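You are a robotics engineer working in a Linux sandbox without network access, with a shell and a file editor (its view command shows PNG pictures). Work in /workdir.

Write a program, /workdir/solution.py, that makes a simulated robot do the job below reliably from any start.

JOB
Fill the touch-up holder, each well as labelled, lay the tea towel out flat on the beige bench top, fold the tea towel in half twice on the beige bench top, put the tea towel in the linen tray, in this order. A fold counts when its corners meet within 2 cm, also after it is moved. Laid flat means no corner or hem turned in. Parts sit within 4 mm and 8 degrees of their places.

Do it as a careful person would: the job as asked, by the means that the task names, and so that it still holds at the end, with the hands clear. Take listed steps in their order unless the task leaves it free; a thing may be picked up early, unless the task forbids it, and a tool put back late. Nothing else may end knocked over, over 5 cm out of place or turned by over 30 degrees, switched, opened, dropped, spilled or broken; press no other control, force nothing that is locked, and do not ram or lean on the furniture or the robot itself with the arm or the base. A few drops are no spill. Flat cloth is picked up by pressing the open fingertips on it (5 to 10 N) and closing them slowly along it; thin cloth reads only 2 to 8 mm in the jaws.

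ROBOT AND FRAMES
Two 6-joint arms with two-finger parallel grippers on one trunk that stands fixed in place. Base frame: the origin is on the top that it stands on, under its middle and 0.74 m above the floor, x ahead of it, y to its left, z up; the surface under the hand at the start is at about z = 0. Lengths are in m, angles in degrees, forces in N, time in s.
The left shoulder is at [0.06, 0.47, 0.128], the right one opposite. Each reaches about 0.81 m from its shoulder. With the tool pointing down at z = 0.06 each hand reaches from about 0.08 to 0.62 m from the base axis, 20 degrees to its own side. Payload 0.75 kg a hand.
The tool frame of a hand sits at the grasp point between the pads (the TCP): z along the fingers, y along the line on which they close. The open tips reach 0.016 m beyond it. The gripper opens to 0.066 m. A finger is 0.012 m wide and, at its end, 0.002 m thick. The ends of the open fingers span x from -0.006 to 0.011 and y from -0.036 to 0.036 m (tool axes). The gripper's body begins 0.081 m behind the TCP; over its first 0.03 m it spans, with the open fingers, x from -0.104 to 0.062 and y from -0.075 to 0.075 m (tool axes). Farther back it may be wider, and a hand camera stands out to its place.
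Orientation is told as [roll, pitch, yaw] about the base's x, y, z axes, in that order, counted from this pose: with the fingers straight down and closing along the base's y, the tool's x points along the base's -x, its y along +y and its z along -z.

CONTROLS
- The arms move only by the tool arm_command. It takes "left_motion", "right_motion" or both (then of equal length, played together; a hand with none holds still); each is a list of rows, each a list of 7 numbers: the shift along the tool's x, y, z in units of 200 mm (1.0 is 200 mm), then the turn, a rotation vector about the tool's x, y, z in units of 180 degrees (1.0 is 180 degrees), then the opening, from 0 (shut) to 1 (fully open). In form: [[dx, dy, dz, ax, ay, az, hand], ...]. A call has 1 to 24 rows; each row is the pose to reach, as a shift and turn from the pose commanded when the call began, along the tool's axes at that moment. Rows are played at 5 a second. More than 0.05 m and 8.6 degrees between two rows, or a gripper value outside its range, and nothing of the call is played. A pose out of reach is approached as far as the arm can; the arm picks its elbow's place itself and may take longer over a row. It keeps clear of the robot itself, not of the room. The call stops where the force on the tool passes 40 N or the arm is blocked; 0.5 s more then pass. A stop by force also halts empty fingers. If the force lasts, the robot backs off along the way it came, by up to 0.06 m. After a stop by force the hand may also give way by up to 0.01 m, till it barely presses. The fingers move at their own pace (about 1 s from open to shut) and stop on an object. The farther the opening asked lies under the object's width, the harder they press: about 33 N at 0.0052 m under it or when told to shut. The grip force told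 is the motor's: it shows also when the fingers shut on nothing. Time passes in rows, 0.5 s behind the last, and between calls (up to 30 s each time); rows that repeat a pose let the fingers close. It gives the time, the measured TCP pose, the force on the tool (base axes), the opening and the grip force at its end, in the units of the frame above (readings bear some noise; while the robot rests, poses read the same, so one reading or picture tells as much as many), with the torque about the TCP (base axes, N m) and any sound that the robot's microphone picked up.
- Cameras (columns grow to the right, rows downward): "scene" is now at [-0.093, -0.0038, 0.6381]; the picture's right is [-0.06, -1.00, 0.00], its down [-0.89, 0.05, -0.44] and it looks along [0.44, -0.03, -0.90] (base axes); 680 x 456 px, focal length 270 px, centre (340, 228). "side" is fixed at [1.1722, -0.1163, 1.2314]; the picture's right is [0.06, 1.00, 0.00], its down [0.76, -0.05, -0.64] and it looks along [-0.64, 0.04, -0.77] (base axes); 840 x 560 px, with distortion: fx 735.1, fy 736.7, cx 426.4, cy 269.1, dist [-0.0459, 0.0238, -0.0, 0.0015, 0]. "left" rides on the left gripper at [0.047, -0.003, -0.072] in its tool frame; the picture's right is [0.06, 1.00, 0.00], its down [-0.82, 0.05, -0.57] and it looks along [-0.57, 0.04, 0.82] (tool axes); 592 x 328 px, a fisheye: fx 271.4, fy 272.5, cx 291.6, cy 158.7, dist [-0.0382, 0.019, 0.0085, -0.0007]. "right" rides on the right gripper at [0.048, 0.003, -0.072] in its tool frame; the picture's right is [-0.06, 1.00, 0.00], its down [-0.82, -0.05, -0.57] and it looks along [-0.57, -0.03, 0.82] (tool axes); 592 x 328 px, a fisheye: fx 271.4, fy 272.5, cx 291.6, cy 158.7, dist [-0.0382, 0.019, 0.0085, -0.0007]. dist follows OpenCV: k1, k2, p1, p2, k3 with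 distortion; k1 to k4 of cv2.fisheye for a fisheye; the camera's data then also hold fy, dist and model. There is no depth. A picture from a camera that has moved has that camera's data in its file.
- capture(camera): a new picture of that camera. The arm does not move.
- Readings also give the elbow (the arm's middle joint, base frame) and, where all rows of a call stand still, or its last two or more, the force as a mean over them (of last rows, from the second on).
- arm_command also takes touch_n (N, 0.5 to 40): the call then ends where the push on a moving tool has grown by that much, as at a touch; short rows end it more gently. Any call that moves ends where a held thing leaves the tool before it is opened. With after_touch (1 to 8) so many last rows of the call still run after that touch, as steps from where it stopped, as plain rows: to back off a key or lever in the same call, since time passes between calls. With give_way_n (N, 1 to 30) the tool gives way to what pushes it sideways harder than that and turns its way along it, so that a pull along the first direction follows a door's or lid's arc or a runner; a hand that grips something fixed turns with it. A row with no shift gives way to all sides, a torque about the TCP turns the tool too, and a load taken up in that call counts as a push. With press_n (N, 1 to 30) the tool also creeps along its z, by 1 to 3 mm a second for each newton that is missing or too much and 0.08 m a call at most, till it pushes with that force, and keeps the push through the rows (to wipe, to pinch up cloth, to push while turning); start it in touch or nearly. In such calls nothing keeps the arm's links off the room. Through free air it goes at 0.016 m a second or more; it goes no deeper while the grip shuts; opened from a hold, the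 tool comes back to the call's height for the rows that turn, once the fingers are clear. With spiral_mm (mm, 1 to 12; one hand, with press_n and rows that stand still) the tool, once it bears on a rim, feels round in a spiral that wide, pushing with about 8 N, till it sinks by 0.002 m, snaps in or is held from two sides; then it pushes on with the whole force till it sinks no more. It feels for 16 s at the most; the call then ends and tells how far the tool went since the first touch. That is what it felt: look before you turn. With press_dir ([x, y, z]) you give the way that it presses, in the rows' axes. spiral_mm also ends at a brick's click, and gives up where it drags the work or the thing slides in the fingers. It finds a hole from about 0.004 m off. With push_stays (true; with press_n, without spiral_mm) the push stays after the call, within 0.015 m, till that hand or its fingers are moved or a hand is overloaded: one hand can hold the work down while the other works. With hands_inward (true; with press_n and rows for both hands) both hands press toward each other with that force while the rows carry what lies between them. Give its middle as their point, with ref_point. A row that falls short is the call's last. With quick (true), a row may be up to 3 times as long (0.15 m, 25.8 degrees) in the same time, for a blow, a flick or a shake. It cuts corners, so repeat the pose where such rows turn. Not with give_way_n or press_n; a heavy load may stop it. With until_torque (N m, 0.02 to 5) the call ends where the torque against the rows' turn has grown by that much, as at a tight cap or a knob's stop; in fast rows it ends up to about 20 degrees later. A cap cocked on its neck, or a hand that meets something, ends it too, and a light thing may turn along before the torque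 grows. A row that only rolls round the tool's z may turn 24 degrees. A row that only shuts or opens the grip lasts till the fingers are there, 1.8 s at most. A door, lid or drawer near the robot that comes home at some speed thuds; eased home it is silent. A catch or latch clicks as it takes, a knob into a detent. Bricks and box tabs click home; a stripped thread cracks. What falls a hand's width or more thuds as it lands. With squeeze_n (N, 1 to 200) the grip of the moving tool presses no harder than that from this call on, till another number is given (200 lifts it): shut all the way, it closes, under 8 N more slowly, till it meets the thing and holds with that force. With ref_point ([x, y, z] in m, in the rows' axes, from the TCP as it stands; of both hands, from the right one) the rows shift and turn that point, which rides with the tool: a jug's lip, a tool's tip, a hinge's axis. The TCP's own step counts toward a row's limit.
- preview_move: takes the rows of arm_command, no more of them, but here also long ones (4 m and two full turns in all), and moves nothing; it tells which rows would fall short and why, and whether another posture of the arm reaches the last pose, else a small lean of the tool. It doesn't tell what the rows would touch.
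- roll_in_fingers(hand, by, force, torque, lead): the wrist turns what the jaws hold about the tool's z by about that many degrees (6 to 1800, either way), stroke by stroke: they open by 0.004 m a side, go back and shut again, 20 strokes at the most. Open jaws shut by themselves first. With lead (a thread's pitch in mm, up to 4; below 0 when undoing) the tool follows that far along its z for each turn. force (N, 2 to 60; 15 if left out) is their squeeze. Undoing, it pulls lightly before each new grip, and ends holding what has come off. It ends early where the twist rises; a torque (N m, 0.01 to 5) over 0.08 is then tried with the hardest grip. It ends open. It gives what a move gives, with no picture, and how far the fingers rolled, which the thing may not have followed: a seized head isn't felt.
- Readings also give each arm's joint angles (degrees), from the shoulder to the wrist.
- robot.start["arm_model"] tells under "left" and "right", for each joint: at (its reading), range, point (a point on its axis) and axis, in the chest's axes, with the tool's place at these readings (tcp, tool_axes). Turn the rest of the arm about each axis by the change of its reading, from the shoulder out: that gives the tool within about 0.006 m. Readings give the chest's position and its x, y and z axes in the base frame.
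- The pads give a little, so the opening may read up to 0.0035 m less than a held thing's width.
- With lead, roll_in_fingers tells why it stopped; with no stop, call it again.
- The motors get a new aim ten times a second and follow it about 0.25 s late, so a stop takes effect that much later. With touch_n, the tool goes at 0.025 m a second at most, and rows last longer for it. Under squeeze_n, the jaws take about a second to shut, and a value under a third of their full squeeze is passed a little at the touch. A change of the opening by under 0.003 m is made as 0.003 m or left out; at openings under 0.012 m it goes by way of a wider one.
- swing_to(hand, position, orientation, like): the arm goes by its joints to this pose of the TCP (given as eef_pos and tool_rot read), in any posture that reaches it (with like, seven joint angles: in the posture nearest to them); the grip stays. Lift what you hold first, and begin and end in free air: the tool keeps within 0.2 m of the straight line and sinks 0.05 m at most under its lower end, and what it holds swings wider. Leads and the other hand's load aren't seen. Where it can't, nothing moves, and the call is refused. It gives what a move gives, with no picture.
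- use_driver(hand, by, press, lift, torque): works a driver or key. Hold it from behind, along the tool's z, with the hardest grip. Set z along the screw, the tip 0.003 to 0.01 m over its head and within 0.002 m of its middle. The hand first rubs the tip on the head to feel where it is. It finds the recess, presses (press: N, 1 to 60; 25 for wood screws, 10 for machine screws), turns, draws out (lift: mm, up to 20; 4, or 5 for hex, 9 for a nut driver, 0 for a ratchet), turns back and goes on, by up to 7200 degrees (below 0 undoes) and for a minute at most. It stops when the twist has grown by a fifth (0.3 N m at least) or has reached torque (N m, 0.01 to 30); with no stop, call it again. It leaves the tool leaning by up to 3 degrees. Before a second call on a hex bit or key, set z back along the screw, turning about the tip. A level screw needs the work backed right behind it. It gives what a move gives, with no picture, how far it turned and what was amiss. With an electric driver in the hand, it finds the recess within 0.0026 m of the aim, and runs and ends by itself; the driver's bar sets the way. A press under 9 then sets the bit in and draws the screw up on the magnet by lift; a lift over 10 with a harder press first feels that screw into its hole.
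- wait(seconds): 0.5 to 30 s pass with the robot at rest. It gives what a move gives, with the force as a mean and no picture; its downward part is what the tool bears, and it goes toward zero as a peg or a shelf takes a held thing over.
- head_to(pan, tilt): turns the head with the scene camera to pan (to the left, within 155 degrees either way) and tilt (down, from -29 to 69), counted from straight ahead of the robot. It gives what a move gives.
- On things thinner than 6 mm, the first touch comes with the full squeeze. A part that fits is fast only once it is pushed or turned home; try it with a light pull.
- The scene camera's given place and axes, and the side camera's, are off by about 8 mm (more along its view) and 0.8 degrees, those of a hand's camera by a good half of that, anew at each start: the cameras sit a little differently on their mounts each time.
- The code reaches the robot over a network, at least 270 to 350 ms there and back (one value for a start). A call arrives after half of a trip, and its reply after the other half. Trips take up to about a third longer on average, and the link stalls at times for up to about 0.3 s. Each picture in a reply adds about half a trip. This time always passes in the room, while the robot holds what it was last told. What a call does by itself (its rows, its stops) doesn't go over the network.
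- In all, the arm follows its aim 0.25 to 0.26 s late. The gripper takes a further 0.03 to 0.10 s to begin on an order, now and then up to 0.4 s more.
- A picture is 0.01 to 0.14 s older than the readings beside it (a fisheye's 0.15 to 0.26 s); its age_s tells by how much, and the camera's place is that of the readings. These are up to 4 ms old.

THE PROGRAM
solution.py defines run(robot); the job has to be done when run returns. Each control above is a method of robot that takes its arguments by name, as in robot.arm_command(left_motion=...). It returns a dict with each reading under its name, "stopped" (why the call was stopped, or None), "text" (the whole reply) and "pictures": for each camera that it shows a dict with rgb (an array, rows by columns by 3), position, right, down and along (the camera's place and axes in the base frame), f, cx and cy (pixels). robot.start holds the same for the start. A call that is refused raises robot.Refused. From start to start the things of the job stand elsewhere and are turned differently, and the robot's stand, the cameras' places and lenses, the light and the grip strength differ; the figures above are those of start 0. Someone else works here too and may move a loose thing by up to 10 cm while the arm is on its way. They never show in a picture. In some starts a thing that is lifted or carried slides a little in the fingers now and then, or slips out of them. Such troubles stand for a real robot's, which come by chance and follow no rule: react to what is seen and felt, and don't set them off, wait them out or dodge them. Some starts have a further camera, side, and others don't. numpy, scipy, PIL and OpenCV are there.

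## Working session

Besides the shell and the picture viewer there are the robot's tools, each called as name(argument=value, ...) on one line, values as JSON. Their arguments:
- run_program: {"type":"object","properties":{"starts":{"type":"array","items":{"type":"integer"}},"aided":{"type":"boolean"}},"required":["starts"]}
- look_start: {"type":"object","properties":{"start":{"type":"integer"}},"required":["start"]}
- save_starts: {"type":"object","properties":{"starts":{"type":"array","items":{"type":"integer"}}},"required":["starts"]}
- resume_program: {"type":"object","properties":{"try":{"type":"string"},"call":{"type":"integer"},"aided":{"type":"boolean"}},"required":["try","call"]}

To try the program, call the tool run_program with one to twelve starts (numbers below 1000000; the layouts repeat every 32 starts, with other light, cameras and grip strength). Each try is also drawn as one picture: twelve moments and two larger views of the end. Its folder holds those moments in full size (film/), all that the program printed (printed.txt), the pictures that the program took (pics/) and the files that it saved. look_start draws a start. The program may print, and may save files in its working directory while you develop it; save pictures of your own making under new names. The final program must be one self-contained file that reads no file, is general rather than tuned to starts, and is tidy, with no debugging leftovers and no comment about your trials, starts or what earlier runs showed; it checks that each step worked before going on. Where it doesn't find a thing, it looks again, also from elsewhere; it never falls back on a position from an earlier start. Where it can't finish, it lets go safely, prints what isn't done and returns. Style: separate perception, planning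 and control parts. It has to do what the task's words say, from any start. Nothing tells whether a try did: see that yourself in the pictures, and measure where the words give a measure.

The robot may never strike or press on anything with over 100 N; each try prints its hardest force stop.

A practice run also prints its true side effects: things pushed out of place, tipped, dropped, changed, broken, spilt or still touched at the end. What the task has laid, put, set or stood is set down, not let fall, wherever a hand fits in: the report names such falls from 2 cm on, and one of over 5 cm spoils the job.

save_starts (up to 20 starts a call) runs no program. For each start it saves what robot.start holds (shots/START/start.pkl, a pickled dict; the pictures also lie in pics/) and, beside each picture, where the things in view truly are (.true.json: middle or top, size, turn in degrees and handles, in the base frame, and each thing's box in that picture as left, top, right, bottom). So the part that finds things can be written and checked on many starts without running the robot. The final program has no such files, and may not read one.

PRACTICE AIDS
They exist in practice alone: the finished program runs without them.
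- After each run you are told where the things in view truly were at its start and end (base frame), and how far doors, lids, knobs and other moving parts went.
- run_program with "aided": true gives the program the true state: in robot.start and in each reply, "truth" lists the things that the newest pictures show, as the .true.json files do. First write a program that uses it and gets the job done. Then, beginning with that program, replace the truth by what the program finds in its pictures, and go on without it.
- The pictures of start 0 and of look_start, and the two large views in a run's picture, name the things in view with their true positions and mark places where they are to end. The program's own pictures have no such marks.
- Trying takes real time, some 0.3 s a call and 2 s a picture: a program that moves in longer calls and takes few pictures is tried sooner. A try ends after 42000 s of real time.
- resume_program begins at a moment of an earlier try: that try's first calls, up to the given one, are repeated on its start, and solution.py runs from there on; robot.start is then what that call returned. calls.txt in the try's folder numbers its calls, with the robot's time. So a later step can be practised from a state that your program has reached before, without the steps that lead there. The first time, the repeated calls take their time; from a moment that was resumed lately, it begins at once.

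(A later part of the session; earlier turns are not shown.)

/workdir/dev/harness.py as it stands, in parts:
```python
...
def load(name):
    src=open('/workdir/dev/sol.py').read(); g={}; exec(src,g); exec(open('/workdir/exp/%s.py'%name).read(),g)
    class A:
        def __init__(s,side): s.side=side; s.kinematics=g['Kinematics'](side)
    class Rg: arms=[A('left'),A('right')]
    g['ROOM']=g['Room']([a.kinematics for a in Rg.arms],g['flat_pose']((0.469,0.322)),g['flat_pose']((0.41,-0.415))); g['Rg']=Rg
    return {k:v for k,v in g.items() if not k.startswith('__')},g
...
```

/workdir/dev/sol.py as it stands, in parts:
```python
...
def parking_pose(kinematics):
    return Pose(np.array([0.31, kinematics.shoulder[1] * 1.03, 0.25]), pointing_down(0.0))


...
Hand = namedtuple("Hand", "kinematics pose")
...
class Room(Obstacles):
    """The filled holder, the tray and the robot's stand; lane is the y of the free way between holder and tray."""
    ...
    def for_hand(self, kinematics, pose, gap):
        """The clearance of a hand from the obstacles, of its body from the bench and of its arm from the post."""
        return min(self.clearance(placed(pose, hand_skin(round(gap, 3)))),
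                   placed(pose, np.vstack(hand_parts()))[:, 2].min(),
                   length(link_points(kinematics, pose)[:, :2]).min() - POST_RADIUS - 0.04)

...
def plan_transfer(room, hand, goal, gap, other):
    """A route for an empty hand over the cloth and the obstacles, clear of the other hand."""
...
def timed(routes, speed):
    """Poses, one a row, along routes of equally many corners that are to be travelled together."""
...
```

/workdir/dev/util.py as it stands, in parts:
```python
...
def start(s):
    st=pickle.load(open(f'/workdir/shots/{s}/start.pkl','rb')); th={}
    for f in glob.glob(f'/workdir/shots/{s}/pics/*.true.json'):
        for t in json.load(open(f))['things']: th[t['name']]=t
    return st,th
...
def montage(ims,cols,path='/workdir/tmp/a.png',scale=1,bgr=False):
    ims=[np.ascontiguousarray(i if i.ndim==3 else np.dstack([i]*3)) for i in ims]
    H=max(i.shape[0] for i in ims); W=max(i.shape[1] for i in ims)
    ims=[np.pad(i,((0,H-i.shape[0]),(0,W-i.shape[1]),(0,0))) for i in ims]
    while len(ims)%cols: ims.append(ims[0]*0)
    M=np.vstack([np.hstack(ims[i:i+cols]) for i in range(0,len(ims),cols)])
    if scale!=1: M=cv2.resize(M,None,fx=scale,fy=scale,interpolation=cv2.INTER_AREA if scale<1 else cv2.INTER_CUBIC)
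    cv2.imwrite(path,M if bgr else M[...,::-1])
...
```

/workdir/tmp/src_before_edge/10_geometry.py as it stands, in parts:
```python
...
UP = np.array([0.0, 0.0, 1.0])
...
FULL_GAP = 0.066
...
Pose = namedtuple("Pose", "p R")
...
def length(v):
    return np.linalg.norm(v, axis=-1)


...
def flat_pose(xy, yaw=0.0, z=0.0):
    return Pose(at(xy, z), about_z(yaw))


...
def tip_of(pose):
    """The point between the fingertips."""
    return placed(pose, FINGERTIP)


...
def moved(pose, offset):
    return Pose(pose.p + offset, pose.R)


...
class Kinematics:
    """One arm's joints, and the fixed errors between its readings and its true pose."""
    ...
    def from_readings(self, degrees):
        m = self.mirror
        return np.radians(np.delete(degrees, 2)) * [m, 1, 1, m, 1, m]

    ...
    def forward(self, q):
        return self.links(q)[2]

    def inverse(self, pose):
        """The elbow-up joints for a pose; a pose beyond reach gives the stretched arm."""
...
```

View /workdir/tmp/a.png

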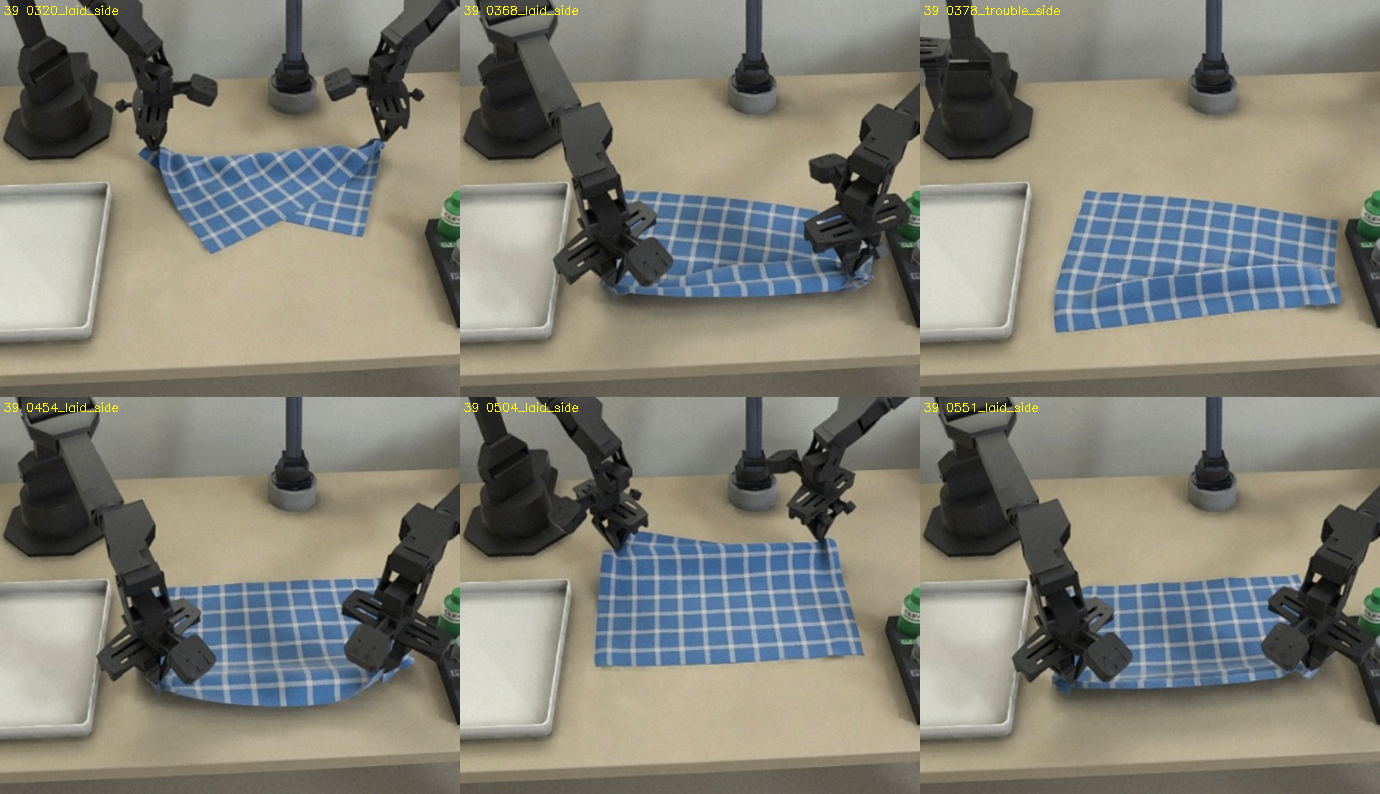

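```bash
cd /workdir/dev; cat > t98.py <<'E'
from util import *
run='088_start39'
caps=sorted(glob.glob('/workdir/runs/%s/pics/*_left.json'%run))
cal=pickle.load(open(glob.glob('/workdir/runs/%s/d*_cal.pkl'%run)[0],'rb'))
L,R_=Kinematics('left'),Kinematics('right')
L.joint_errors=cal['arms'][0][0]; R_.joint_errors=cal['arms'][1][0]
for f in caps:
    j=json.load(open(f)); p=np.array(j['position'])
    if length(p[:2]-[0.49,0.09])<0.08 and p[2]<0.15:
        cam=Pose(p,np.column_stack([j['right'],j['down'],j['along']])); m=Pose(*cal['arms'][0][1])
        Rt=cam.R@m.R.T; tool=Pose(p-Rt@m.p,Rt); print(f[-14:],np.degrees(L.inverse(tool)).round())
        room=Room([L,R_],Pose(*cal['holder']),flat_pose((0.41,-0.46),0.0),cal['bench'][0])
        st=moved(tool,0.08*UP); rt=plan_transfer(room,Hand(L,st),parking_pose(L),FULL_GAP,Hand(R_,parking_pose(R_)))
        for q in rt: print('  ',tip_of(q).round(3),np.degrees(L.inverse(q)).round(),'%.3f'%room.for_hand(L,q,FULL_GAP))
        print(len(timed([[st]+rt],0.22)[0])); break
E
python3 t98.py; sed -n '/^\[377 /,/^\[382 /p' ../runs/088_start39/log.txt | cut -c1-200;  sed -n 140,215p ../src/10_geometry.py
```

```text
/416_left.json [-42.  52.  42.   2.  87. 121.]
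   [0.489 0.093 0.11 ] [-42.  48.  35.   2.  95. 121.] 0.077
   [0.502 0.154 0.144] [-37.  39.  44.   2.  95. 106.] 0.070
   [0.502 0.216 0.175] [-31.  31.  53.   1.  95.  92.] 0.081
   [0.49  0.276 0.2  ] [-25.  22.  62.   1.  95.  77.] 0.110
   [0.468 0.333 0.219] [-20.  14.  71.   1.  94.  62.] 0.134
   [0.436 0.383 0.233] [-14.   5.  80.   1.  94.  47.] 0.160
   [0.397 0.426 0.24 ] [-8. -3. 89.  0. 94. 33.] 0.181
   [0.353 0.459 0.24 ] [ -2. -12.  98.   0.  94.  18.] 0.198
   [0.306 0.484 0.234] [  3. -21. 107.   0.  94.   3.] 0.178
   [0.306 0.484 0.234] [  3. -21. 107.   0.  94.   3.] 0.178
   [0.306 0.484 0.234] [  3. -21. 107.   0.  94.   3.] 0.178
21
[377 671] TROUBLE the left arm was stopped on its way
[378 671] trouble TRUE [[550, -282, 1], [259, -250, 1], [359, 174, 7], [525, 135, 1]] 01 293 32 171 03 418 12 436 02 494 13 468 open 0.81 top 0.033
[379 675]    stopped: stopped in row 9 (left hand): the arm was blocked; the commanded pose is now the measured one
[381 676] holder search [0.054 0.426 0.   ] -28.000000000000004 0.39167550206184387
[381 676]   holder fit [-0.2  3.   0.3] [-0.02  0.02 -2.78] fits 20 of 180 hold 5.0
[381 676]   tray [ 0.406 -0.456  0.   ] 0.0 0.75
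[381 676] STEP folds 0 TRUE [[550, -282, 1], [259, -250, 1], [359, 174, 7], [525, 135, 1]] 01 293 32 171 03 418 12 436 02 494 13 468 open 0.81 top 0.033
[381 676]   head size [431. 295.] shortfall 77 area 0.103 [ 0.4337 -0.0616] lane -0.084
[381 676]    hem? span 0.401 outside 0.00 weave 0.32 corner 3 off [ 14. -12.] z 1 corner 0 off [-6.  4.] z 1
[381 676]   hems [(-0.065, 1, 'corner 3 off [ 14. -12.] z 1', 'corner 0 off [-6.  4.] z 1')]
[383 681]   tip left [0.5245 0.1358] angle 111 corner 3 off [-1.  1.] z 1 head corner 3 off [ 14. -12.] z 1
[386 689]    stopped: stopped in row 2 (left hand): the arm was blocked; the commanded pose is now the measured one
[387 690]    SHORT ['row 1 (row 1: joint 2, 3 at its end (1 is at the shoulder); short by 0.0 m and 0.0 degrees)']
[388 691]    SHORT ['row 1 (row 1: joint 2, 3 at its end (1 is at the shoulder); short by 0.0 m and 0.0 degrees)']
[389 692]    SHORT ['row 1 (row 1: joint 2, 3 at its end (1 is at the shoulder); short by 0.0 m and 0.0 degrees)']
[390 693]    SHORT ['row 1 (row 1: joint 2, 3 at its end (1 is at the shoulder); short by 0.0 m and 1.0 degrees)']
[391 694]    SHORT ['row 1 (row 1: joint 2, 3 at its end (1 is at the shoulder); short by 0.0 m and 0.0 degrees)']
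[392 696]    SHORT ['row 1 (row 1: joint 2, 3 at its end (1 is at the shoulder); short by 0.0 m and 1.0 degrees)']
[393 697]    SHORT ['row 1 (row 1: joint 2, 3 at its end (1 is at the shoulder); short by 0.0 m and 0.0 degrees)']
[393 697]    level left -0.77/0.57/0 -0.77/0.27/0 -0.77/0.65/0 -0.77/-0.10/0 -0.77/0.95/0 -0.77/0.49/-0 -0.77/0.56/0 at [0.5071 0.1041 0.0407]
[394 698]    SHORT ['row 1 (row 1: joint 2, 3 at its end (1 is at the shoulder); short by 0.0 m and 0.0 degrees)']
[395 699]    SHORT ['row 1 (row 1: joint 2, 3 at its end (1 is at the shoulder); short by 0.0 m and 0.0 degrees)']
[396 700]    SHORT ['row 1 (row 1: joint 2, 3 at its end (1 is at the shoulder); short by 0.0 m and 0.0 degrees)']
[397 702]    SHORT ['row 1 (row 1: joint 2, 3 at its end (1 is at the shoulder); short by 0.0 m and 0.0 degrees)']
[398 703]    SHORT ['row 1 (row 1: joint 2, 3 at its end (1 is at the shoulder); short by 0.0 m and 0.0 degrees)']
[400 704]    REFUSED swing_to it found no way there; nothing moved
[400 704]   TAKE left Pinch(inset=0.035, gap=0.05, press=6) gap 0.0 lean 0
[401 706]    SHORT ['row 1 (row 1: the arm is stretched; short by 0.012 m and 0.0 degrees)']
[403 708]   tip left [0.5231 0.1364] angle 120 corner 3 off [-2.  1.] z 1 head corner 3 off [-1.  1.] z 1
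[406 715]    stopped: stopped in row 2 (left hand): the arm was blocked; the commanded pose is now the measured one
[407 716]    SHORT ['row 1 (row 1: joint 2, 3 at its end (1 is at the shoulder); short by 0.0 m and 0.0 degrees)']
[408 717]    SHORT ['row 1 (row 1: joint 2, 3 at its end (1 is at the shoulder); short by 0.0 m and 0.0 degrees)']
[409 718]    SHORT ['row 1 (row 1: joint 2, 3 at its end (1 is at the shoulder); short by 0.0 m and 0.0 degrees)']
[410 719]    SHORT ['row 1 (row 1: joint 2, 3 at its end (1 is at the shoulder); short by 0.0 m and 0.0 degrees)']
[411 720]    SHORT ['row 1 (row 1: joint 2, 3 at its end (1 is at the shoulder); short by 0.0 m and 0.0 degrees)']
[412 721]    SHORT ['row 1 (row 1: joint 2, 3 at its end (1 is at the shoulder); short by 0.0 m and 0.0 degrees)']
[413 722]    SHORT ['row 1 (row 1: joint 2, 3 at its end (1 is at the shoulder); short by 0.0 m and 1.0 degrees)']
[413 722]    level left -0.05/0.57/0 -0.05/0.28/-0 -0.05/0.23/1 -0.05/0.05/0 -0.05/0.25/1 -0.05/0.57/0 -0.05/0.37/1 at [0.5034 0.1004 0.0405]
[414 724]    SHORT ['row 1 (row 1: joint 2, 3 at its end (1 is at the shoulder); short by 0.0 m and 0.0 degrees)']
[415 725]    SHORT ['row 1 (row 1: joint 2, 3 at its end (1 is at the shoulder); short by 0.0 m and 0.0 degrees)']
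[416 726]    SHORT ['row 1 (row 1: joint 2, 3 at its end (1 is at the shoulder); short by 0.0 m and 0.0 degrees)']
[417 728]    SHORT ['row 1 (row 1: joint 2, 3 at its end (1 is at the shoulder); short by 0.0 m and 0.0 degrees)']
[418 729]    SHORT ['row 1 (row 1: joint 2, 3 at its end (1 is at the shoulder); short by 0.0 m and 0.0 degrees)']
[419 730]    SHORT ['row 2 (row 2: the arm is stretched; short by 0.009 m and 0.0 degrees)']
[420 730]    REFUSED swing_to it found no way there; nothing moved
[420 730]   TAKE left Pinch(inset=0.039, gap=0.058, press=7.5) gap 0.0 lean 0
[423 733]   tip left [0.5225 0.1364] angle 119 corner 3 off [-2.  1.] z 1 head corner 3 off [-2.  1.] z 1
[426 739]    stopped: stopped in row 1 (left hand): the force on the tool changed by as much as was asked; the commanded pose now lies on the row's line, as far along as the tool got
[428 742]    level left 0.05/-0.32/2 -0.05/-0.14/12 at [0.4997 0.0981 0.0015]
[431 749]   TAKE left Pinch(inset=0.044, gap=0.064, press=9) gap 0.0024 lean 0
[433 752]   tip right [ 0.55   -0.2674] angle 108 corner 0 off [-5. -1.] z 1 head corner 0 off [-11. -12.] z 1
[436 757]    stopped: stopped in row 1 (right hand): the force on the tool changed by as much as was asked; the commanded pose now lies on the row's line, as far along as the tool got
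[438 760]    level right -0.21/-0.78/2 -0.10/0.09/8 at [ 0.5276 -0.2416  0.0022]
[441 766]   TAKE right Pinch(inset=0.035, gap=0.05, press=6) gap 0.0024 lean 0
[446 776]    pull [0.334 0.338 0.342] [13.2 18.9 24.7] 0.0024 0.0024
[447 776] hem TRUE [[128, -255, 325], [107, -293, 99], [104, 139, 93], [132, 83, 308]] 01 230 32 224 03 338 12 432 02 458 13 431 open 0.2 top 0.355
[448 778]      lay [124.  86. 261.] [ 126. -256.  263.] want z 262 0.0024 0.0024
[449 781]      lay [250.  88. 212.] [ 253. -257.  201.] want z 200 0.0024 0.0032
[450 784]      lay [351.  86. 143.] [ 352. -255.  147.] want z 145 0.0024 0.0024
[451 786]      lay [418.  87.  93.] [ 421. -254.   90.] want z 90 0.0024 0.0024
[452 788]      lay [472.  85.  50.] [ 471. -254.   51.] want z 52 0.0024 0.0024
[453 789]      lay [493.  85.  37.] [ 492. -254.   38.] want z 38 0.0024 0.0024
[454 789] laid TRUE [[506, -250, 19], [261, -292, 1], [260, 136, 7], [501, 82, 18]] 01 249 32 247 03 332 12 428 02 458 13 445 open 0.9 top 0.066
[458 797]    SHORT ['row 5 (row 5: the arm is stretched; short by 0.017 m and 0.0 degrees)']
[463 805] holder search [0.072 0.432 0.   ] 0.0 0.3970860242843628
[463 805]   holder fit [ 0.7 -4.4 -2.1] [ 0.02 -0.    0.12] fits 12 of 98 hold 3.0
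[463 805]   tray [ 0.406 -0.456  0.   ] 0.0 0.76
[463 805] STEP folds 0 TRUE [[530, -262, 1], [271, -287, 1], [258, 143, 7], [545, 150, 1]] 01 260 32 287 03 412 12 430 02 488 13 516 open 0.98 top 0.02
[463 805]   head size [433. 302.] shortfall 22 area 0.126 [ 0.4035 -0.0627] lane -0.084
[465 810]   corner 1 1 corner 2 off [-0. -1.] z 7 angle 104
[465 810]   corner 1 -1 corner 3 off [-5. -1.] z 1 angle 101
[467 815]   corner -1 1 corner 1 off [-1.  0.] z 1 angle 98
[467 815]   corner -1 -1 corner 0 off [11. -0.] z 1 angle 97
[467 815] inspect TRUE [[530, -262, 1], [271, -287, 1], [258, 143, 7], [545, 150, 1]] 01 260 32 287 03 412 12 430 02 488 13 516 open 0.98 top 0.02
[467 815]   short [ 7. 23. 24. 13.] angles [104.  98.  97. 101.]
[469 822]   hems [(0.005, -1, 'corner 2 off [-0. -1.] z 7', 'corner 1 off [-1.  0.] z 1'), (0.013, 1, 'corner 3 off [-5. -1.] z 1', 'corner 0 off [11. -0.] z 1')]
[471 828]   tip left [0.2578 0.142 ] angle 111 corner 2 off [-0. -1.] z 7 head corner 2 off [-0. -1.] z 7
[474 833]    stopped: stopped in row 1 (left hand): the force on the tool changed by as much as was asked; the commanded pose now lies on the row's line, as far along as the tool got
[476 836]    level left 0.81/1.49/16 -0.39/0.36/4 at [0.2846 0.1144 0.0005]
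[479 844]   TAKE left Pinch(inset=0.035, gap=0.05, press=6) gap 0.0024 lean 0
[481 847]   tip right [ 0.2593 -0.2713] angle 100 corner 1 off [-3. -0.] z 1 head corner 1 off [  8. -16.] z 1
[484 853]    stopped: stopped in row 1 (right hand): the force on the tool changed by as much as was asked; the commanded pose now lies on the row's line, as far along as the tool got
[487 857]    level right 1.44/1.58/13 -0.26/-0.47/2 -0.16/0.48/9 at [ 0.2885 -0.2405  0.0018]
[490 866]   TAKE right Pinch(inset=0.035, gap=0.05, press=6) gap 0.0024 lean 0
[495 874]    pull [0.35  0.354 0.357] [13.8 19.  25.4] 0.0024 0.0024
[496 874] hem TRUE [[417, -305, 107], [400, -265, 299], [404, 109, 292], [448, 105, 75]] 01 197 32 221 03 412 12 374 02 454 13 435 open 0.19 top 0.336
[498 881]      lay [646.  93. 201.] [ 649. -262.  198.] want z 200 0.002 0.0024
[499 883]      lay [645.  94. 100.] [ 649. -262.  100.] want z 100 0.002 0.0024
[500 885]      lay [546.  95.  57.] [ 549. -262.   58.] want z 75 0.002 0.0024
[501 888]      lay [377.  97.  74.] [ 377. -264.   83.] want z 70 0.002 0.0024
[502 891]      lay [256. 100.  64.] [ 258. -265.   63.] want z 55 0.002 0.0024
[503 893]      lay [197. 101.  40.] [ 200. -265.   42.] want z 38 0.002 0.0024
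[504 893] laid TRUE [[436, -290, 1], [191, -266, 18], [196, 120, 29], [436, 134, 1]] 01 247 32 242 03 424 12 386 02 476 13 469 open 0.87 top 0.057
[511 907] holder search [0.072 0.432 0.   ] 0.0 0.3962731957435608
[511 907]   holder fit [ 1.1 -4.4 -2.3] [ 0.01 -0.01  0.  ] fits 8 of 98 hold 3.0
[511 907]   tray [ 0.406 -0.456  0.   ] 0.0 0.75
[511 907] STEP folds 0 TRUE [[427, -292, 1], [138, -278, 1], [197, 136, 1], [437, 134, 1]] 01 289 32 240 03 426 12 418 02 486 13 509 open 0.93 top 0.036
[511 907]   head size [432. 297.] shortfall 50 area 0.118 [ 0.2898 -0.0735] lane -0.084
[511 907]    hem? span 0.420 outside 0.00 weave 0.33 corner 2 off [6. 9.] z 1 corner 1 off [-2.  8.] z 1
[511 907]    hem? span 0.418 outside 0.00 weave 0.39 corner 3 off [-2. -1.] z 1 corner 0 off [-4.  7.] z 1
[511 907]   hems [(-0.088, 1, 'corner 3 off [-2. -1.] z 1', 'corner 0 off [-4.  7.] z 1'), (-0.088, -1, 'corner 2 off [6. 9.] z 1', 'corner 1 off [-2.  8.] z 1')]
[513 912]   tip left [0.4337 0.1347] angle 101 corner 3 off [-3.  1.] z 1 head corner 3 off [-2. -1.] z 1
[516 918]    stopped: stopped in row 1 (left hand): the force on the tool changed by as much as was asked; the commanded pose now lies on the row's line, as far along as the tool got
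[521 925]    level left 0.02/-0.56/7 0.11/-0.61/8 0.62/0.81/9 0.62/0.66/8 0.62/0.34/9 at [0.4123 0.1044 0.0007]
[524 933]   TAKE left Pinch(inset=0.035, gap=0.05, press=6) gap 0.0024 lean 0
[526 936]   tip right [ 0.4322 -0.2772] angle 111 corner 0 off [-6. -1.] z 1 head corner 0 off [-15.  -9.] z 1
[529 942]    stopped: stopped in row 1 (right hand): the force on the tool changed by as much as was asked; the commanded pose now lies on the row's line, as far along as the tool got
[535 951]    level right -0.34/-0.72/8 0.16/1.43/6 0.16/0.78/8 0.16/0.73/8 -0.35/-0.79/9 -0.35/-0.31/6 at [ 0.4134 -0.2486  0.0022]
[538 959]   TAKE right Pinch(inset=0.035, gap=0.05, press=6) gap 0.0024 lean 0
[543 968]    pull [0.348 0.353 0.358] [14.3 19.5 24.4] 0.0024 0.0024
[544 968] hem TRUE [[136, -268, 316], [125, -289, 84], [93, 135, 83], [133, 94, 297]] 01 233 32 222 03 363 12 425 02 467 13 438 open 0.19 top 0.349
[545 970]      lay [128.  92. 259.] [ 123. -264.  263.] want z 262 0.0024 0.0024
[546 973]      lay [253.  96. 210.] [ 251. -263.  203.] want z 200 0.0024 0.0024
[547 976]      lay [348.  96. 145.] [ 351. -262.  144.] want z 145 0.0024 0.0024
[548 978]      lay [420.  95.  89.] [ 422. -261.   88.] want z 90 0.0024 0.0024
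[549 980]      lay [469.  96.  51.] [ 471. -260.   51.] want z 52 0.0024 0.0024
[550 981]      lay [489.  95.  37.] [ 492. -262.   38.] want z 38 0.0024 0.0024
[551 981] laid TRUE [[506, -264, 22], [263, -296, 1], [249, 129, 4], [494, 94, 18]] 01 246 32 248 03 358 12 425 02 470 13 454 open 0.89 top 0.064
[555 986]    SHORT ['row 4 (row 4: the arm is stretched; short by 0.015 m and 0.0 degrees)']
[560 996] holder search [0.072 0.432 0.   ] 0.0 0.396923303604126
[560 996]   holder fit [ 1.  -4.4 -2.1] [ 0.01 -0.01  0.14] fits 12 of 98 hold 3.0
[560 996]   tray [ 0.408 -0.456  0.   ] 0.0 0.75
[560 996] STEP folds 0 TRUE [[549, -292, 1], [266, -296, 1], [253, 129, 4], [542, 127, 1]] 01 283 32 289 03 419 12 425 02 515 13 505 open 0.97 top 0.012
[560 996]   head size [434. 302.] shortfall 16 area 0.127 [ 0.399 -0.079] lane -0.084
[562 1001]   corner 1 1 corner 2 off [ 1. -0.] z 4 angle 105
[562 1001]   corner 1 -1 corner 3 off [-5. -1.] z 1 angle 116
[564 1005]   corner -1 1 corner 1 off [-1.  1.] z 1 angle 112
[564 1005]   corner -1 -1 corner 0 off [-8.  0.] z 1 angle 109
[564 1005] inspect TRUE [[549, -292, 1], [266, -296, 1], [253, 129, 4], [542, 127, 1]] 01 283 32 289 03 419 12 425 02 515 13 505 open 0.97 top 0.012
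[564 1005]   short [11. 19. 17. 12.] angles [105. 112. 109. 116.]
[564 1005]    fold plan 54 45 [ 0.2169 -0.0839] [array([  0., -89.]), array([ 0., 91.])] room [0.037, 0.059] [0.013, 0.024] margin [0.27, 0.26]
[567 1010]   line left [ 0.1 -8.5]
[568 1010]   line right [ 1.5 -5. ]
[568 1010]   CENTRE beside line 0.7 gap 0.05
[569 1010]   line left [-0.5 -8.5]
[571 1015]    stopped: stopped in row 1 (left hand): the force on the tool changed by as much as was asked; the commanded pose now lies on the row's line, as far along as the tool got
[576 1022]    level left 0.88/1.33/12 0.28/0.24/3 0.37/1.19/11 -0.43/-1.16/7 -0.43/-0.31/9 at [0.3979 0.1155 0.001 ]
[577 1022]   ASTRIDE left 0.5 want 0.7 by joints [1.8 4.4]
[578 1022]   line right [ 0.9 -5. ]
[580 1027]    stopped: stopped in row 1 (right hand): the force on the tool changed by as much as was asked; the commanded pose now lies on the row's line, as far along as the tool got
[584 1032]    level right -1.00/-1.60/12 0.11/0.61/5 -0.39/-1.34/12 -0.40/-0.35/8 at [ 0.4069 -0.2798  0.0019]
[585 1032]   ASTRIDE right -3.5 want -0.7 by joints [-4.3  2.4]
[593 1045]    level right -2.29/-1.41/13 0.41/0.53/6 -0.08/-1.00/11 -0.08/0.09/8 at [ 0.4023 -0.2804  0.0021]
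[594 1045]   ASTRIDE right -1.2 want -0.7 by joints [0.3 1.9]
[595 1056]   SHUT [0.0032, 0.0024]
[596 1056] pinched TRUE [[530, -298, 1], [284, -298, 1], [276, 133, 4], [523, 129, 1]] 01 246 32 247 03 427 12 431 02 500 13 489 open 0.89 top 0.025
[597 1056]   HALVES left [0.12450000000000006, 0.12375000000000005]
[598 1056]   HALVES right [0.12300000000000005, 0.12450000000000006]
[606 1070]    pull [0.399 0.405 0.408] [3.1 3.5 6.4] 0.0028 0.0024
[607 1070] fold_hang TRUE [[470, -302, 40], [469, -298, 32], [463, 129, 20], [466, 121, 26]] 01 9 32 10 03 423 12 427 02 432 13 419 open 0.1 top 0.177
[607 1070]    tips [array([0.4605, 0.1204, 0.1478]), array([ 0.4579, -0.2879,  0.1607])] from left tip [436. 434. 128. 122.]
[609 1074] fold_out TRUE [[651, -299, 46], [641, -295, 32], [639, 132, 35], [652, 126, 49]] 01 18 32 20 03 425 12 427 02 431 13 421 open 0.14 top 0.176
[609 1074]    tips [array([0.6394, 0.1192, 0.1643]), array([ 0.6341, -0.2883,  0.1611])]
[610 1076]      lay [641. 119. 125.] [ 635. -287.  125.] want z 127 0.0028 0.0024
[611 1077]      lay [640. 120.  82.] [ 635. -288.   82.] want z 81 0.0028 0.0024
[612 1079]      lay [587. 122.  54.] [ 585. -287.   59.] want z 77 0.0028 0.0024
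[613 1080]      lay [534. 122.  76.] [ 532. -287.   74.] want z 73 0.0028 0.0024
[614 1082]      lay [486. 122.  75.] [ 482. -288.   76.] want z 72 0.0028 0.0024
[615 1084]      lay [441. 123.  76.] [ 438. -288.   76.] want z 72 0.0028 0.0024
[616 1085]      lay [395. 122.  72.] [ 393. -288.   73.] want z 71 0.0028 0.0024
[617 1087]      lay [351. 123.  75.] [ 347. -287.   72.] want z 70 0.0028 0.0024
[618 1088]      lay [327. 122.  68.] [ 323. -289.   66.] want z 66 0.0028 0.0024
[619 1089]      lay [302. 121.  61.] [ 300. -289.   62.] want z 61 0.0028 0.0024
[620 1090]      lay [278. 120.  63.] [ 276. -289.   60.] want z 56 0.0028 0.0024
[621 1092]      lay [231. 120.  31.] [ 230. -287.   25.] want z 25 0.0028 0.0024
[622 1094]      lay [218. 121.  15.] [ 214. -287.   13.] want z 15 0.0028 0.0024
[623 1094] fold_down TRUE [[334, -300, 3], [340, -300, 1], [344, 133, 1], [342, 127, 3]] 01 6 32 7 03 427 12 433 02 433 13 427 open 0.49 top 0.029
[630 1112] holder search [0.072 0.432 0.   ] 0.0 0.39859023690223694
[630 1112]   holder fit [ 1.1 -4.5 -2.3] [ 0.01 -0.01  0.1 ] fits 12 of 98 hold 3.0
[630 1112]   tray [ 0.406 -0.456  0.   ] 0.0 0.75
[630 1112] STEP folds 1 TRUE [[334, -300, 3], [340, -300, 1], [343, 132, 1], [341, 126, 3]] 01 6 32 7 03 426 12 432 02 432 13 426 open 0.51 top 0.009
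[630 1112]   head size [436. 154.] shortfall 12 area 0.065 [ 0.27   -0.0808] lane -0.084
[634 1125]    stopped: stopped in row 1 (left hand): the force on the tool changed by as much as was asked; the commanded pose now lies on the row's line, as far along as the tool got
[636 1128]    stopped: stopped in row 1 (right hand): the force on the tool changed by as much as was asked; the commanded pose now lies on the row's line, as far along as the tool got
[649 1153] holder search [0.072 0.432 0.   ] 0.0 0.3976905941963196
[649 1153]   holder fit [ 1.  -4.3 -2.1] [ 0.01 -0.01  0.24] fits 11 of 98 hold 3.0
[649 1153]   tray [ 0.406 -0.456  0.   ] 0.0 0.76
[649 1153] STEP folds 1 TRUE [[538, 31, 3], [539, 35, 1], [118, 72, 1], [123, 69, 3]] 01 5 32 6 03 417 12 423 02 422 13 417 open 0.51 top 0.01
[649 1153]   head size [443. 150.] shortfall 13 area 0.064 [ 0.3181 -0.0178] lane -0.084
[651 1158] strip TRUE [[538, 31, 3], [539, 35, 1], [118, 72, 1], [123, 69, 3]] 01 5 32 6 03 417 12 423 02 422 13 417 open 0.51 top 0.01
[651 1158]   size [432. 147.] shortfall 11 turn -4.7 [ 0.3174 -0.0173]
[651 1158]    fold plan 54 22 [ 0.375 -0.015] [array([ 20., -95.]), array([ 15., -95.])] room [0.059, 0.094] [0.052, 0.062] margin [0.14, 0.26]
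[654 1166]   line left [3.4 1.8]
[655 1166]   line right [ 7.1 -3.8]
[655 1166]   CENTRE beside line 1.9 gap 0.048
[656 1166]   line left [3.8 2.4]
[658 1171]    stopped: stopped in row 1 (left hand): the force on the tool changed by as much as was asked; the commanded pose now lies on the row's line, as far along as the tool got
[661 1176]    level left 1.83/1.32/3 0.87/0.52/9 -0.51/-0.34/8 at [0.3339 0.0332 0.0034]
[662 1176]   ASTRIDE left 8.0 want 1.0 by joints [7.4 7.6]
[669 1187]    level left 2.12/0.72/7 -0.12/-0.86/8 0.06/-0.22/9 at [0.3229 0.0415 0.0029]
[670 1187]   ASTRIDE left -0.5 want 1.0 by joints [-4.2  0.2]
[671 1187]   line right [ 7.1 -3.8]
[673 1192]    stopped: stopped in row 1 (right hand): the force on the tool changed by as much as was asked; the commanded pose now lies on the row's line, as far along as the tool got
[675 1194]    level right 0.97/1.13/6 0.28/0.21/8 at [ 0.3113 -0.0757  0.0043]
[676 1194]   ASTRIDE right -3.5 want -1.0 by joints [-4.8  6.7]
[683 1206]    level right 1.31/1.16/11 0.07/-0.86/6 0.08/0.31/9 at [ 0.3042 -0.0832  0.0041]
[684 1206]   ASTRIDE right 1.0 want -1.0 by joints [ 1.7 -1.3]
[690 1215]    level right 1.60/1.36/11 0.07/-0.36/7 at [ 0.3081 -0.0769  0.0045]
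[691 1215]   ASTRIDE right -3.5 want -1.0 by joints [-1.8  5.2]
[698 1226]    level right 1.60/1.01/12 -0.03/-0.99/6 -0.02/0.43/8 at [ 0.3025 -0.0829  0.0039]
[699 1226]   ASTRIDE right 0.7 want -1.0 by joints [ 3.3 -1.2]
[700 1231]    stopped: stopped in row 12 (left hand): the held thing left the tool; the commanded pose is now the measured one
[701 1235]   SHUT [0.0048, 0.0036]
[702 1235] pinched TRUE [[520, 17, 3], [521, 21, 1], [133, 71, 1], [138, 68, 3]] 01 5 32 6 03 385 12 391 02 391 13 386 open 0.46 top 0.025
[710 1249]    pull [0.116 0.12  0.122] [1.4 3.8 7.8] 0.0048 0.0036
[711 1249] fold_hang TRUE [[477, 68, 40], [478, 60, 30], [454, 59, 31], [454, 61, 40]] 01 13 32 9 03 24 12 24 02 26 13 26 open 0.05 top 0.248
[711 1249]    tips [array([0.4649, 0.0456, 0.2304]), array([ 0.4516, -0.0759,  0.227 ])] from left tip [192. 201. 200. 191.]
[713 1253] fold_out TRUE [[654, 71, 51], [658, 55, 34], [647, 60, 33], [646, 55, 39]] 01 24 32 8 03 22 12 12 02 22 13 13 open 0.06 top 0.247
[713 1253]    tips [array([0.6432, 0.0442, 0.2337]), array([ 0.6339, -0.0773,  0.2289])]
[714 1255]      lay [644.  44. 200.] [633. -76. 188.] want z 194 0.0044 0.0032
[715 1257]      lay [643.  46. 138.] [636. -77. 133.] want z 140 0.0044 0.0032
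[716 1258]      lay [642.  47.  83.] [631. -76.  79.] want z 85 0.0044 0.0032
[717 1260]      lay [589.  48.  55.] [578. -78.  50.] want z 81 0.0044 0.0032
[718 1262]      lay [535.  47.  77.] [523. -78.  76.] want z 76 0.0044 0.0032
[719 1264]      lay [485.  47.  71.] [473. -79.  68.] want z 68 0.0044 0.0032
[720 1265]      lay [437.  48.  62.] [425. -79.  60.] want z 59 0.0044 0.0032
[721 1267]      lay [391.  48.  31.] [380. -78.  26.] want z 28 0.0044 0.0032
[722 1268]      lay [375.  49.  19.] [365. -78.  18.] want z 18 0.0044 0.0032
[723 1268] fold_down TRUE [[566, 46, 5], [569, 45, 4], [564, 42, 2], [560, 43, 1]] 01 3 32 4 03 8 12 6 02 5 13 10 open 0.25 top 0.037
[730 1286] holder search [0.072 0.432 0.   ] 0.0 0.3971520662307739
[730 1286]   holder fit [ 1.3 -4.6 -2.4] [ 0.   -0.   -0.08] fits 10 of 98 hold 3.0
[730 1286]   tray [ 0.406 -0.456  0.   ] 0.0 0.76
[730 1286] STEP folds 2 TRUE [[565, 47, 5], [568, 45, 4], [563, 42, 2], [559, 43, 1]] 01 4 32 4 03 8 12 6 02 6 13 10 open 0.26 top 0.016
[730 1286]   head size [226. 154.] shortfall 12 area 0.033 [ 0.4618 -0.0195] lane -0.084
[732 1292] packet TRUE [[565, 47, 5], [568, 45, 4], [563, 42, 2], [559, 43, 1]] 01 4 32 4 03 8 12 6 02 6 13 10 open 0.26 top 0.016
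[732 1292]   size [223. 153.] shortfall 9 turn -2.7 [ 0.4532 -0.023 ]
[734 1296]   tray [ 0.406 -0.464  0.   ] 0.0 0.46
[734 1296]   tray by hand [-0. -8.  0.] true [0.41, -0.465, 0.004] [ 0.406 -0.464  0.   ]
[737 1304]    stopped: stopped in row 1 (right hand): the force on the tool changed by as much as was asked; the commanded pose now lies on the row's line, as far along as the tool got
[739 1308]    under [-5.   1.4  2.3]
[741 1313]   scooped 0.004
[743 1317] carry TRUE [[509, 45, 68], [506, 43, 53], [497, 42, 56], [491, 37, 58]] 01 15 32 8 03 22 12 10 02 17 13 17 open 0.08 top 0.257
[744 1317]   tray [ 0.168 -0.454  0.   ] 3.0 0.17
[746 1326]      lay [ 607. -465.  189.] want z 209 0.0036
[747 1328]      lay [ 542. -466.  214.] want z 209 0.0036
[748 1329]      lay [ 506. -466.  199.] want z 194 0.0036
[749 1331]      lay [ 475. -466.  160.] want z 159 0.0036
[750 1332]      lay [ 453. -465.  125.] want z 125 0.0036
[751 1334]      lay [ 419. -466.  106.] want z 102 0.0036
[752 1336]      lay [ 360. -464.   56.] want z 56 0.0036
[753 1337]      lay [ 324. -462.   24.] want z 22 0.004
[754 1337] in_tray TRUE [[507, -394, 10], [510, -394, 8], [506, -397, 6], [501, -396, 5]] 01 4 32 5 03 8 12 5 02 5 13 10 open 0.25 top 0.045
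[759 1347] holder search [0.072 0.432 0.   ] 0.0 0.39769187569618225
[759 1347]   holder fit [ 1.1 -4.3 -2. ] [ 0.01 -0.02  0.33] fits 13 of 98 hold 3.0
[759 1347]   tray [ 0.404 -0.456  0.   ] 0.0 0.75
[759 1347] STEP folds 2 TRUE [[498, -394, 10], [501, -394, 8], [496, -397, 6], [492, -395, 5]] 01 4 32 5 03 8 12 6 02 5 13 10 open 0.27 top 0.019
[759 1347]   head size [235. 160.] shortfall 13 area 0.035 [ 0.398  -0.4652] lane -0.088
[761 1352] packet TRUE [[498, -394, 10], [501, -394, 8], [496, -397, 6], [492, -395, 5]] 01 4 32 5 03 8 12 6 02 5 13 10 open 0.27 top 0.019
[761 1352]   size [227. 153.] shortfall 7 turn 1.2 [ 0.3902 -0.4688]
[762 1356] DONE
[763 1356] end TRUE [[498, -394, 10], [501, -394, 8], [496, -397, 6], [492, -395, 5]] 01 4 32 5 03 8 12 6 02 5 13 10 open 0.27 top 0.019
    def links(self, q):
        """The elbow, the wrist and the tool pose."""
        waist = about_z(q[0])
        elbow = self.shoulder + waist @ about_y(q[1]) @ self.UPPER_ARM
        forearm = waist @ about_y(q[1] + q[2])
        wrist = elbow + self.FOREARM * forearm[:, 2]
        R = forearm @ about_z(q[3]) @ about_y(q[4]) @ about_z(q[5])
        return elbow, wrist, Pose(wrist + self.HAND * R[:, 2], R)

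    def forward(self, q):
        return self.links(q)[2]

    def inverse(self, pose):
        """The elbow-up joints for a pose; a pose beyond reach gives the stretched arm."""
        d = pose.p - self.HAND * pose.R[:, 2] - self.shoulder
        upper, fore, span = length(self.UPPER_ARM), self.FOREARM, length(d)
        crank = np.arctan2(self.UPPER_ARM[0], self.UPPER_ARM[2])
        inner = np.arccos(np.clip((upper ** 2 + span ** 2 - fore ** 2) / (2 * upper * span), -1, 1))
        bend = np.arccos(np.clip((span ** 2 - upper ** 2 - fore ** 2) / (2 * upper * fore), -1, 1))
        q = np.zeros(6)
        q[:3] = heading(d), np.arctan2(length(d[:2]), d[2]) - inner - crank, bend + crank
        w = (about_z(q[0]) @ about_y(q[1] + q[2])).T @ pose.R
        q[3:] = np.arctan2(w[1, 2], w[0, 2]), np.arccos(np.clip(w[2, 2], -1, 1)), np.arctan2(w[2, 1], -w[2, 0])
        return q

    def margin(self, pose):
        """How far the pose keeps the joints from their limits and from stretched postures."""
        q = self.inverse(pose)
        low, high = self.LIMITS.T
        stretched = q[2] - np.radians(26)
        straight_wrist = q[4] - np.radians(15)
        rolled = np.radians(100) - abs(q[3])
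        return min((q - low).min(), (high - q).min(), stretched, straight_wrist, rolled)

    def shifted(self, pose, q, errors):
        a, b = self.forward(q), self.forward(q + errors)
        return Pose(pose.p + b.p - a.p, b.R @ a.R.T @ pose.R)

    def true_pose(self, read, q):
        return self.shifted(read, q, self.joint_errors)

    def read_pose(self, true):
        """The reading that the arm shows when the tool truly is at this pose."""
        return self.shifted(true, self.inverse(true), -self.joint_errors)

    def azimuth(self, point):
        return heading(np.asarray(point)[:2] - self.shoulder[:2])


class View:
    """A picture with the lens and the pose of the camera that took it."""

    def __init__(self, picture):
        self.rgb = np.asarray(picture["rgb"])
        u, _, v = np.linalg.svd(np.array([picture["right"], picture["down"], picture["along"]], float).T)
        self.given = self.pose = Pose(np.array(picture["position"], float), u @ v)
        self.focal = np.array([picture["f"], picture.get("fy", picture["f"])], float)
        self.centre = np.array([picture["cx"], picture["cy"]], float)
        self.fisheye = np.array(picture["dist"], float) if picture.get("model") == "fisheye" else None
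        self.blocked = np.zeros(self.rgb.shape[:2], np.uint8)
        if self.fisheye is not None:
            rows, cols = np.indices(self.blocked.shape)
            self.blocked[np.hypot(cols - self.centre[0], rows - self.centre[1]) > 0.48 * self.rgb.shape[1]] = 1

    def _bend(self, angle):
        return 1 + np.polyval(np.append(self.fisheye[::-1], 0.0), angle ** 2)

    def pixels(self, local):
        if self.fisheye is None:
            return local[..., :2] / np.maximum(local[..., 2:], 1e-3) * self.focal + self.centre
        radius = np.maximum(length(local[..., :2]), 1e-9)
        angle = np.minimum(np.arctan2(radius, local[..., 2]), 1.5)
        return local[..., :2] * (angle * self._bend(angle) / radius)[..., None] * self.focal + self.centre

    def project(self, points):
        return self.pixels((np.asarray(points, float) - self.pose.p) @ self.pose.R)
```

```bash
cd /workdir/dev; python3 -c "
from util import *
fs=sorted(glob.glob('/workdir/runs/088_start39/pics/4[12]*.png'))+sorted(glob.glob('/workdir/runs/088_start39/pics/43[0-6]*.png')); print([f[-14:] for f in fs])
s=[f for f in fs if 'side' in f][-1]; h=[f for f in fs if 'scene' in f][-1]
montage([cv2.imread(s),cv2.imread(h)],2,bgr=True,scale=0.8)"
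```

```text
['s/415_side.png', 's/416_left.png', '/417_right.png', 's/426_side.png', '/429_scene.png', 's/431_left.png']
```

View /workdir/tmp/a.png

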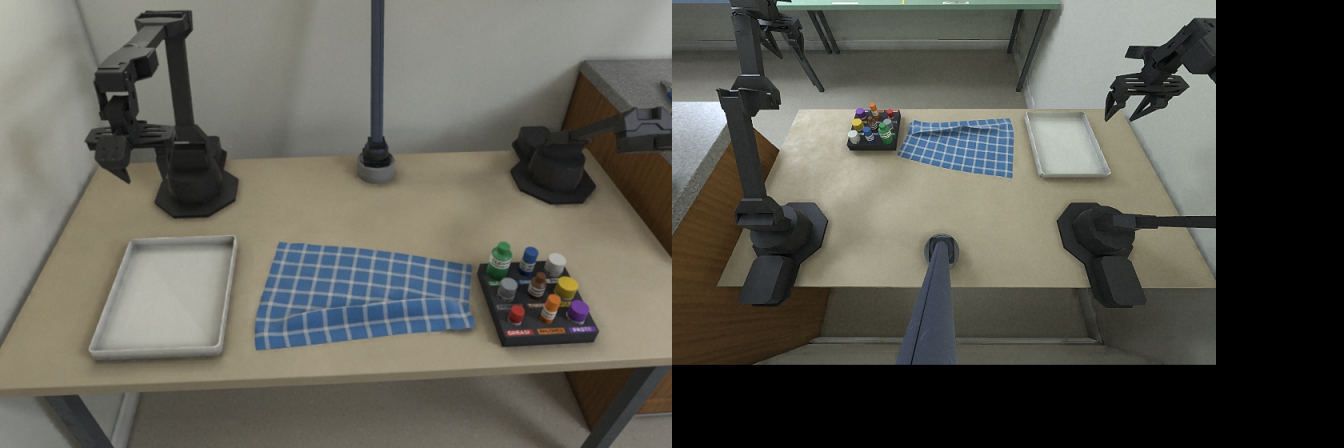

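```bash
cd /workdir/dev; cat ed.py; grep -n -A6 "^def pointing_down" ../src/10_geometry.py; grep -n "largest_patch" ../src/*.py; sed -n 124,132p ../src/20_see_base.py; cat ../src/00_head.py; python3 -c "
from util import *
for s in (0,3,6):
    st,_=start(s)
    for side in ('left','right'):
        k=Kinematics(side); print((k.forward(k.from_readings(st[side+'_joint angles'])).p-st[side+'_eef_pos']).round(4))"
```

```text
def sub(path, old, new, count=1):
    s=open(path).read(); assert old in s, (path, old[:60]); open(path,'w').write(s.replace(old,new,count))
def cut(path, start, end, new):
    s=open(path).read(); i=s.index(start); j=s.index(end,i); open(path,'w').write(s[:i]+new+s[j:])
SEE,PLAN,CTL,CLOTH,JOB=['/workdir/src/'+n for n in ('23_see_towel.py','31_plan_towel.py','40_control.py','41_control_cloth.py','52_towel.py')]
66:def pointing_down(yaw, lean=0.0, lean_heading=None):
67-    """A tool orientation: fingers down, then leant so that they point toward lean_heading."""
68-    toward = yaw if lean_heading is None else lean_heading
69-    axis = np.array([np.sin(toward), -np.cos(toward), 0.0])
70-    return turn(axis * lean) @ about_z(yaw) @ FINGERS_DOWN
71-
72-
../src/20_see_base.py:124:def largest_patch(mask):
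def largest_patch(mask):
    labels, count = ndimage.label(mask)
    if count == 0:
        return np.zeros(mask.shape, bool)
    return labels == np.bincount(labels[labels > 0]).argmax()


def find_bench(view):
    """The bench top's far edge (x) and its left edge (y), from the head camera."""
"""Fill the touch-up holder, lay the tea towel flat, fold it twice and put it in the linen tray.

The file has five parts: geometry, perception, planning, control and the job itself.
Lengths are in metres and angles in radians unless a name or a call says degrees.
"""
import contextlib
import copy
import functools
import itertools
import re
from collections import defaultdict, namedtuple

import cv2
import numpy as np
from scipy import ndimage
from scipy.optimize import least_squares
from scipy.spatial import cKDTree
from scipy.spatial.transform import Rotation
import os, pickle, sys, time  # dev
np.set_printoptions(suppress=True, precision=4, linewidth=200, legacy='1.25')  # dev
DEV = dict(n=0, t=0.0, f=None, calls=0, robot=None)  # dev
def log(*a):  # dev
    if DEV['f'] is None: DEV['f'] = open('log.txt', 'a') if DEV['robot'] else sys.stdout  # dev
    print('[%d %.0f]' % (DEV['calls'], DEV['t']), *[x.item() if isinstance(x, np.generic) else x for x in a], file=DEV['f'], flush=True)  # dev
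def dump(name, obj):  # dev
    if DEV['robot']: pickle.dump(obj, open('d%04d_%s.pkl' % (DEV['calls'], name), 'wb'))  # dev
def show(name, rgb):  # dev
    if DEV['robot']: cv2.imwrite('v%04d_%s.jpg' % (DEV['calls'], name), np.ascontiguousarray(rgb[..., ::-1]))  # dev
def show_edges(name, view):  # dev
    im = np.where(view.blocked[..., None] > 0, view.rgb // 2 + np.uint8([40, 0, 0]), view.rgb).astype(np.uint8)  # dev
    im = cv2.resize(im, None, fx=2, fy=2, interpolation=cv2.INTER_CUBIC)  # dev
    for (u, v), ok in zip(*DEV['edges']): cv2.circle(im, (int((u * 2 + .5) * 8), int((v * 2 + .5) * 8)), 8, (0, 255, 0) if ok else (255, 0, 0), -1, shift=3)  # dev
    show(name, im); return im  # dev
def view_state(v): return {k: (tuple(x) if isinstance(x, Pose) else x) for k, x in vars(v).items() if k != 'colour'}  # dev
[ 0.0004  0.0001 -0.0002]
[ 0.0004  0.0002 -0.0003]
[ 0.0005 -0.0004 -0.0008]
[ 0.0004  0.0003 -0.0004]
[ 0.0002 -0.0002 -0.0009]
[ 0.      0.0003 -0.0001]
```

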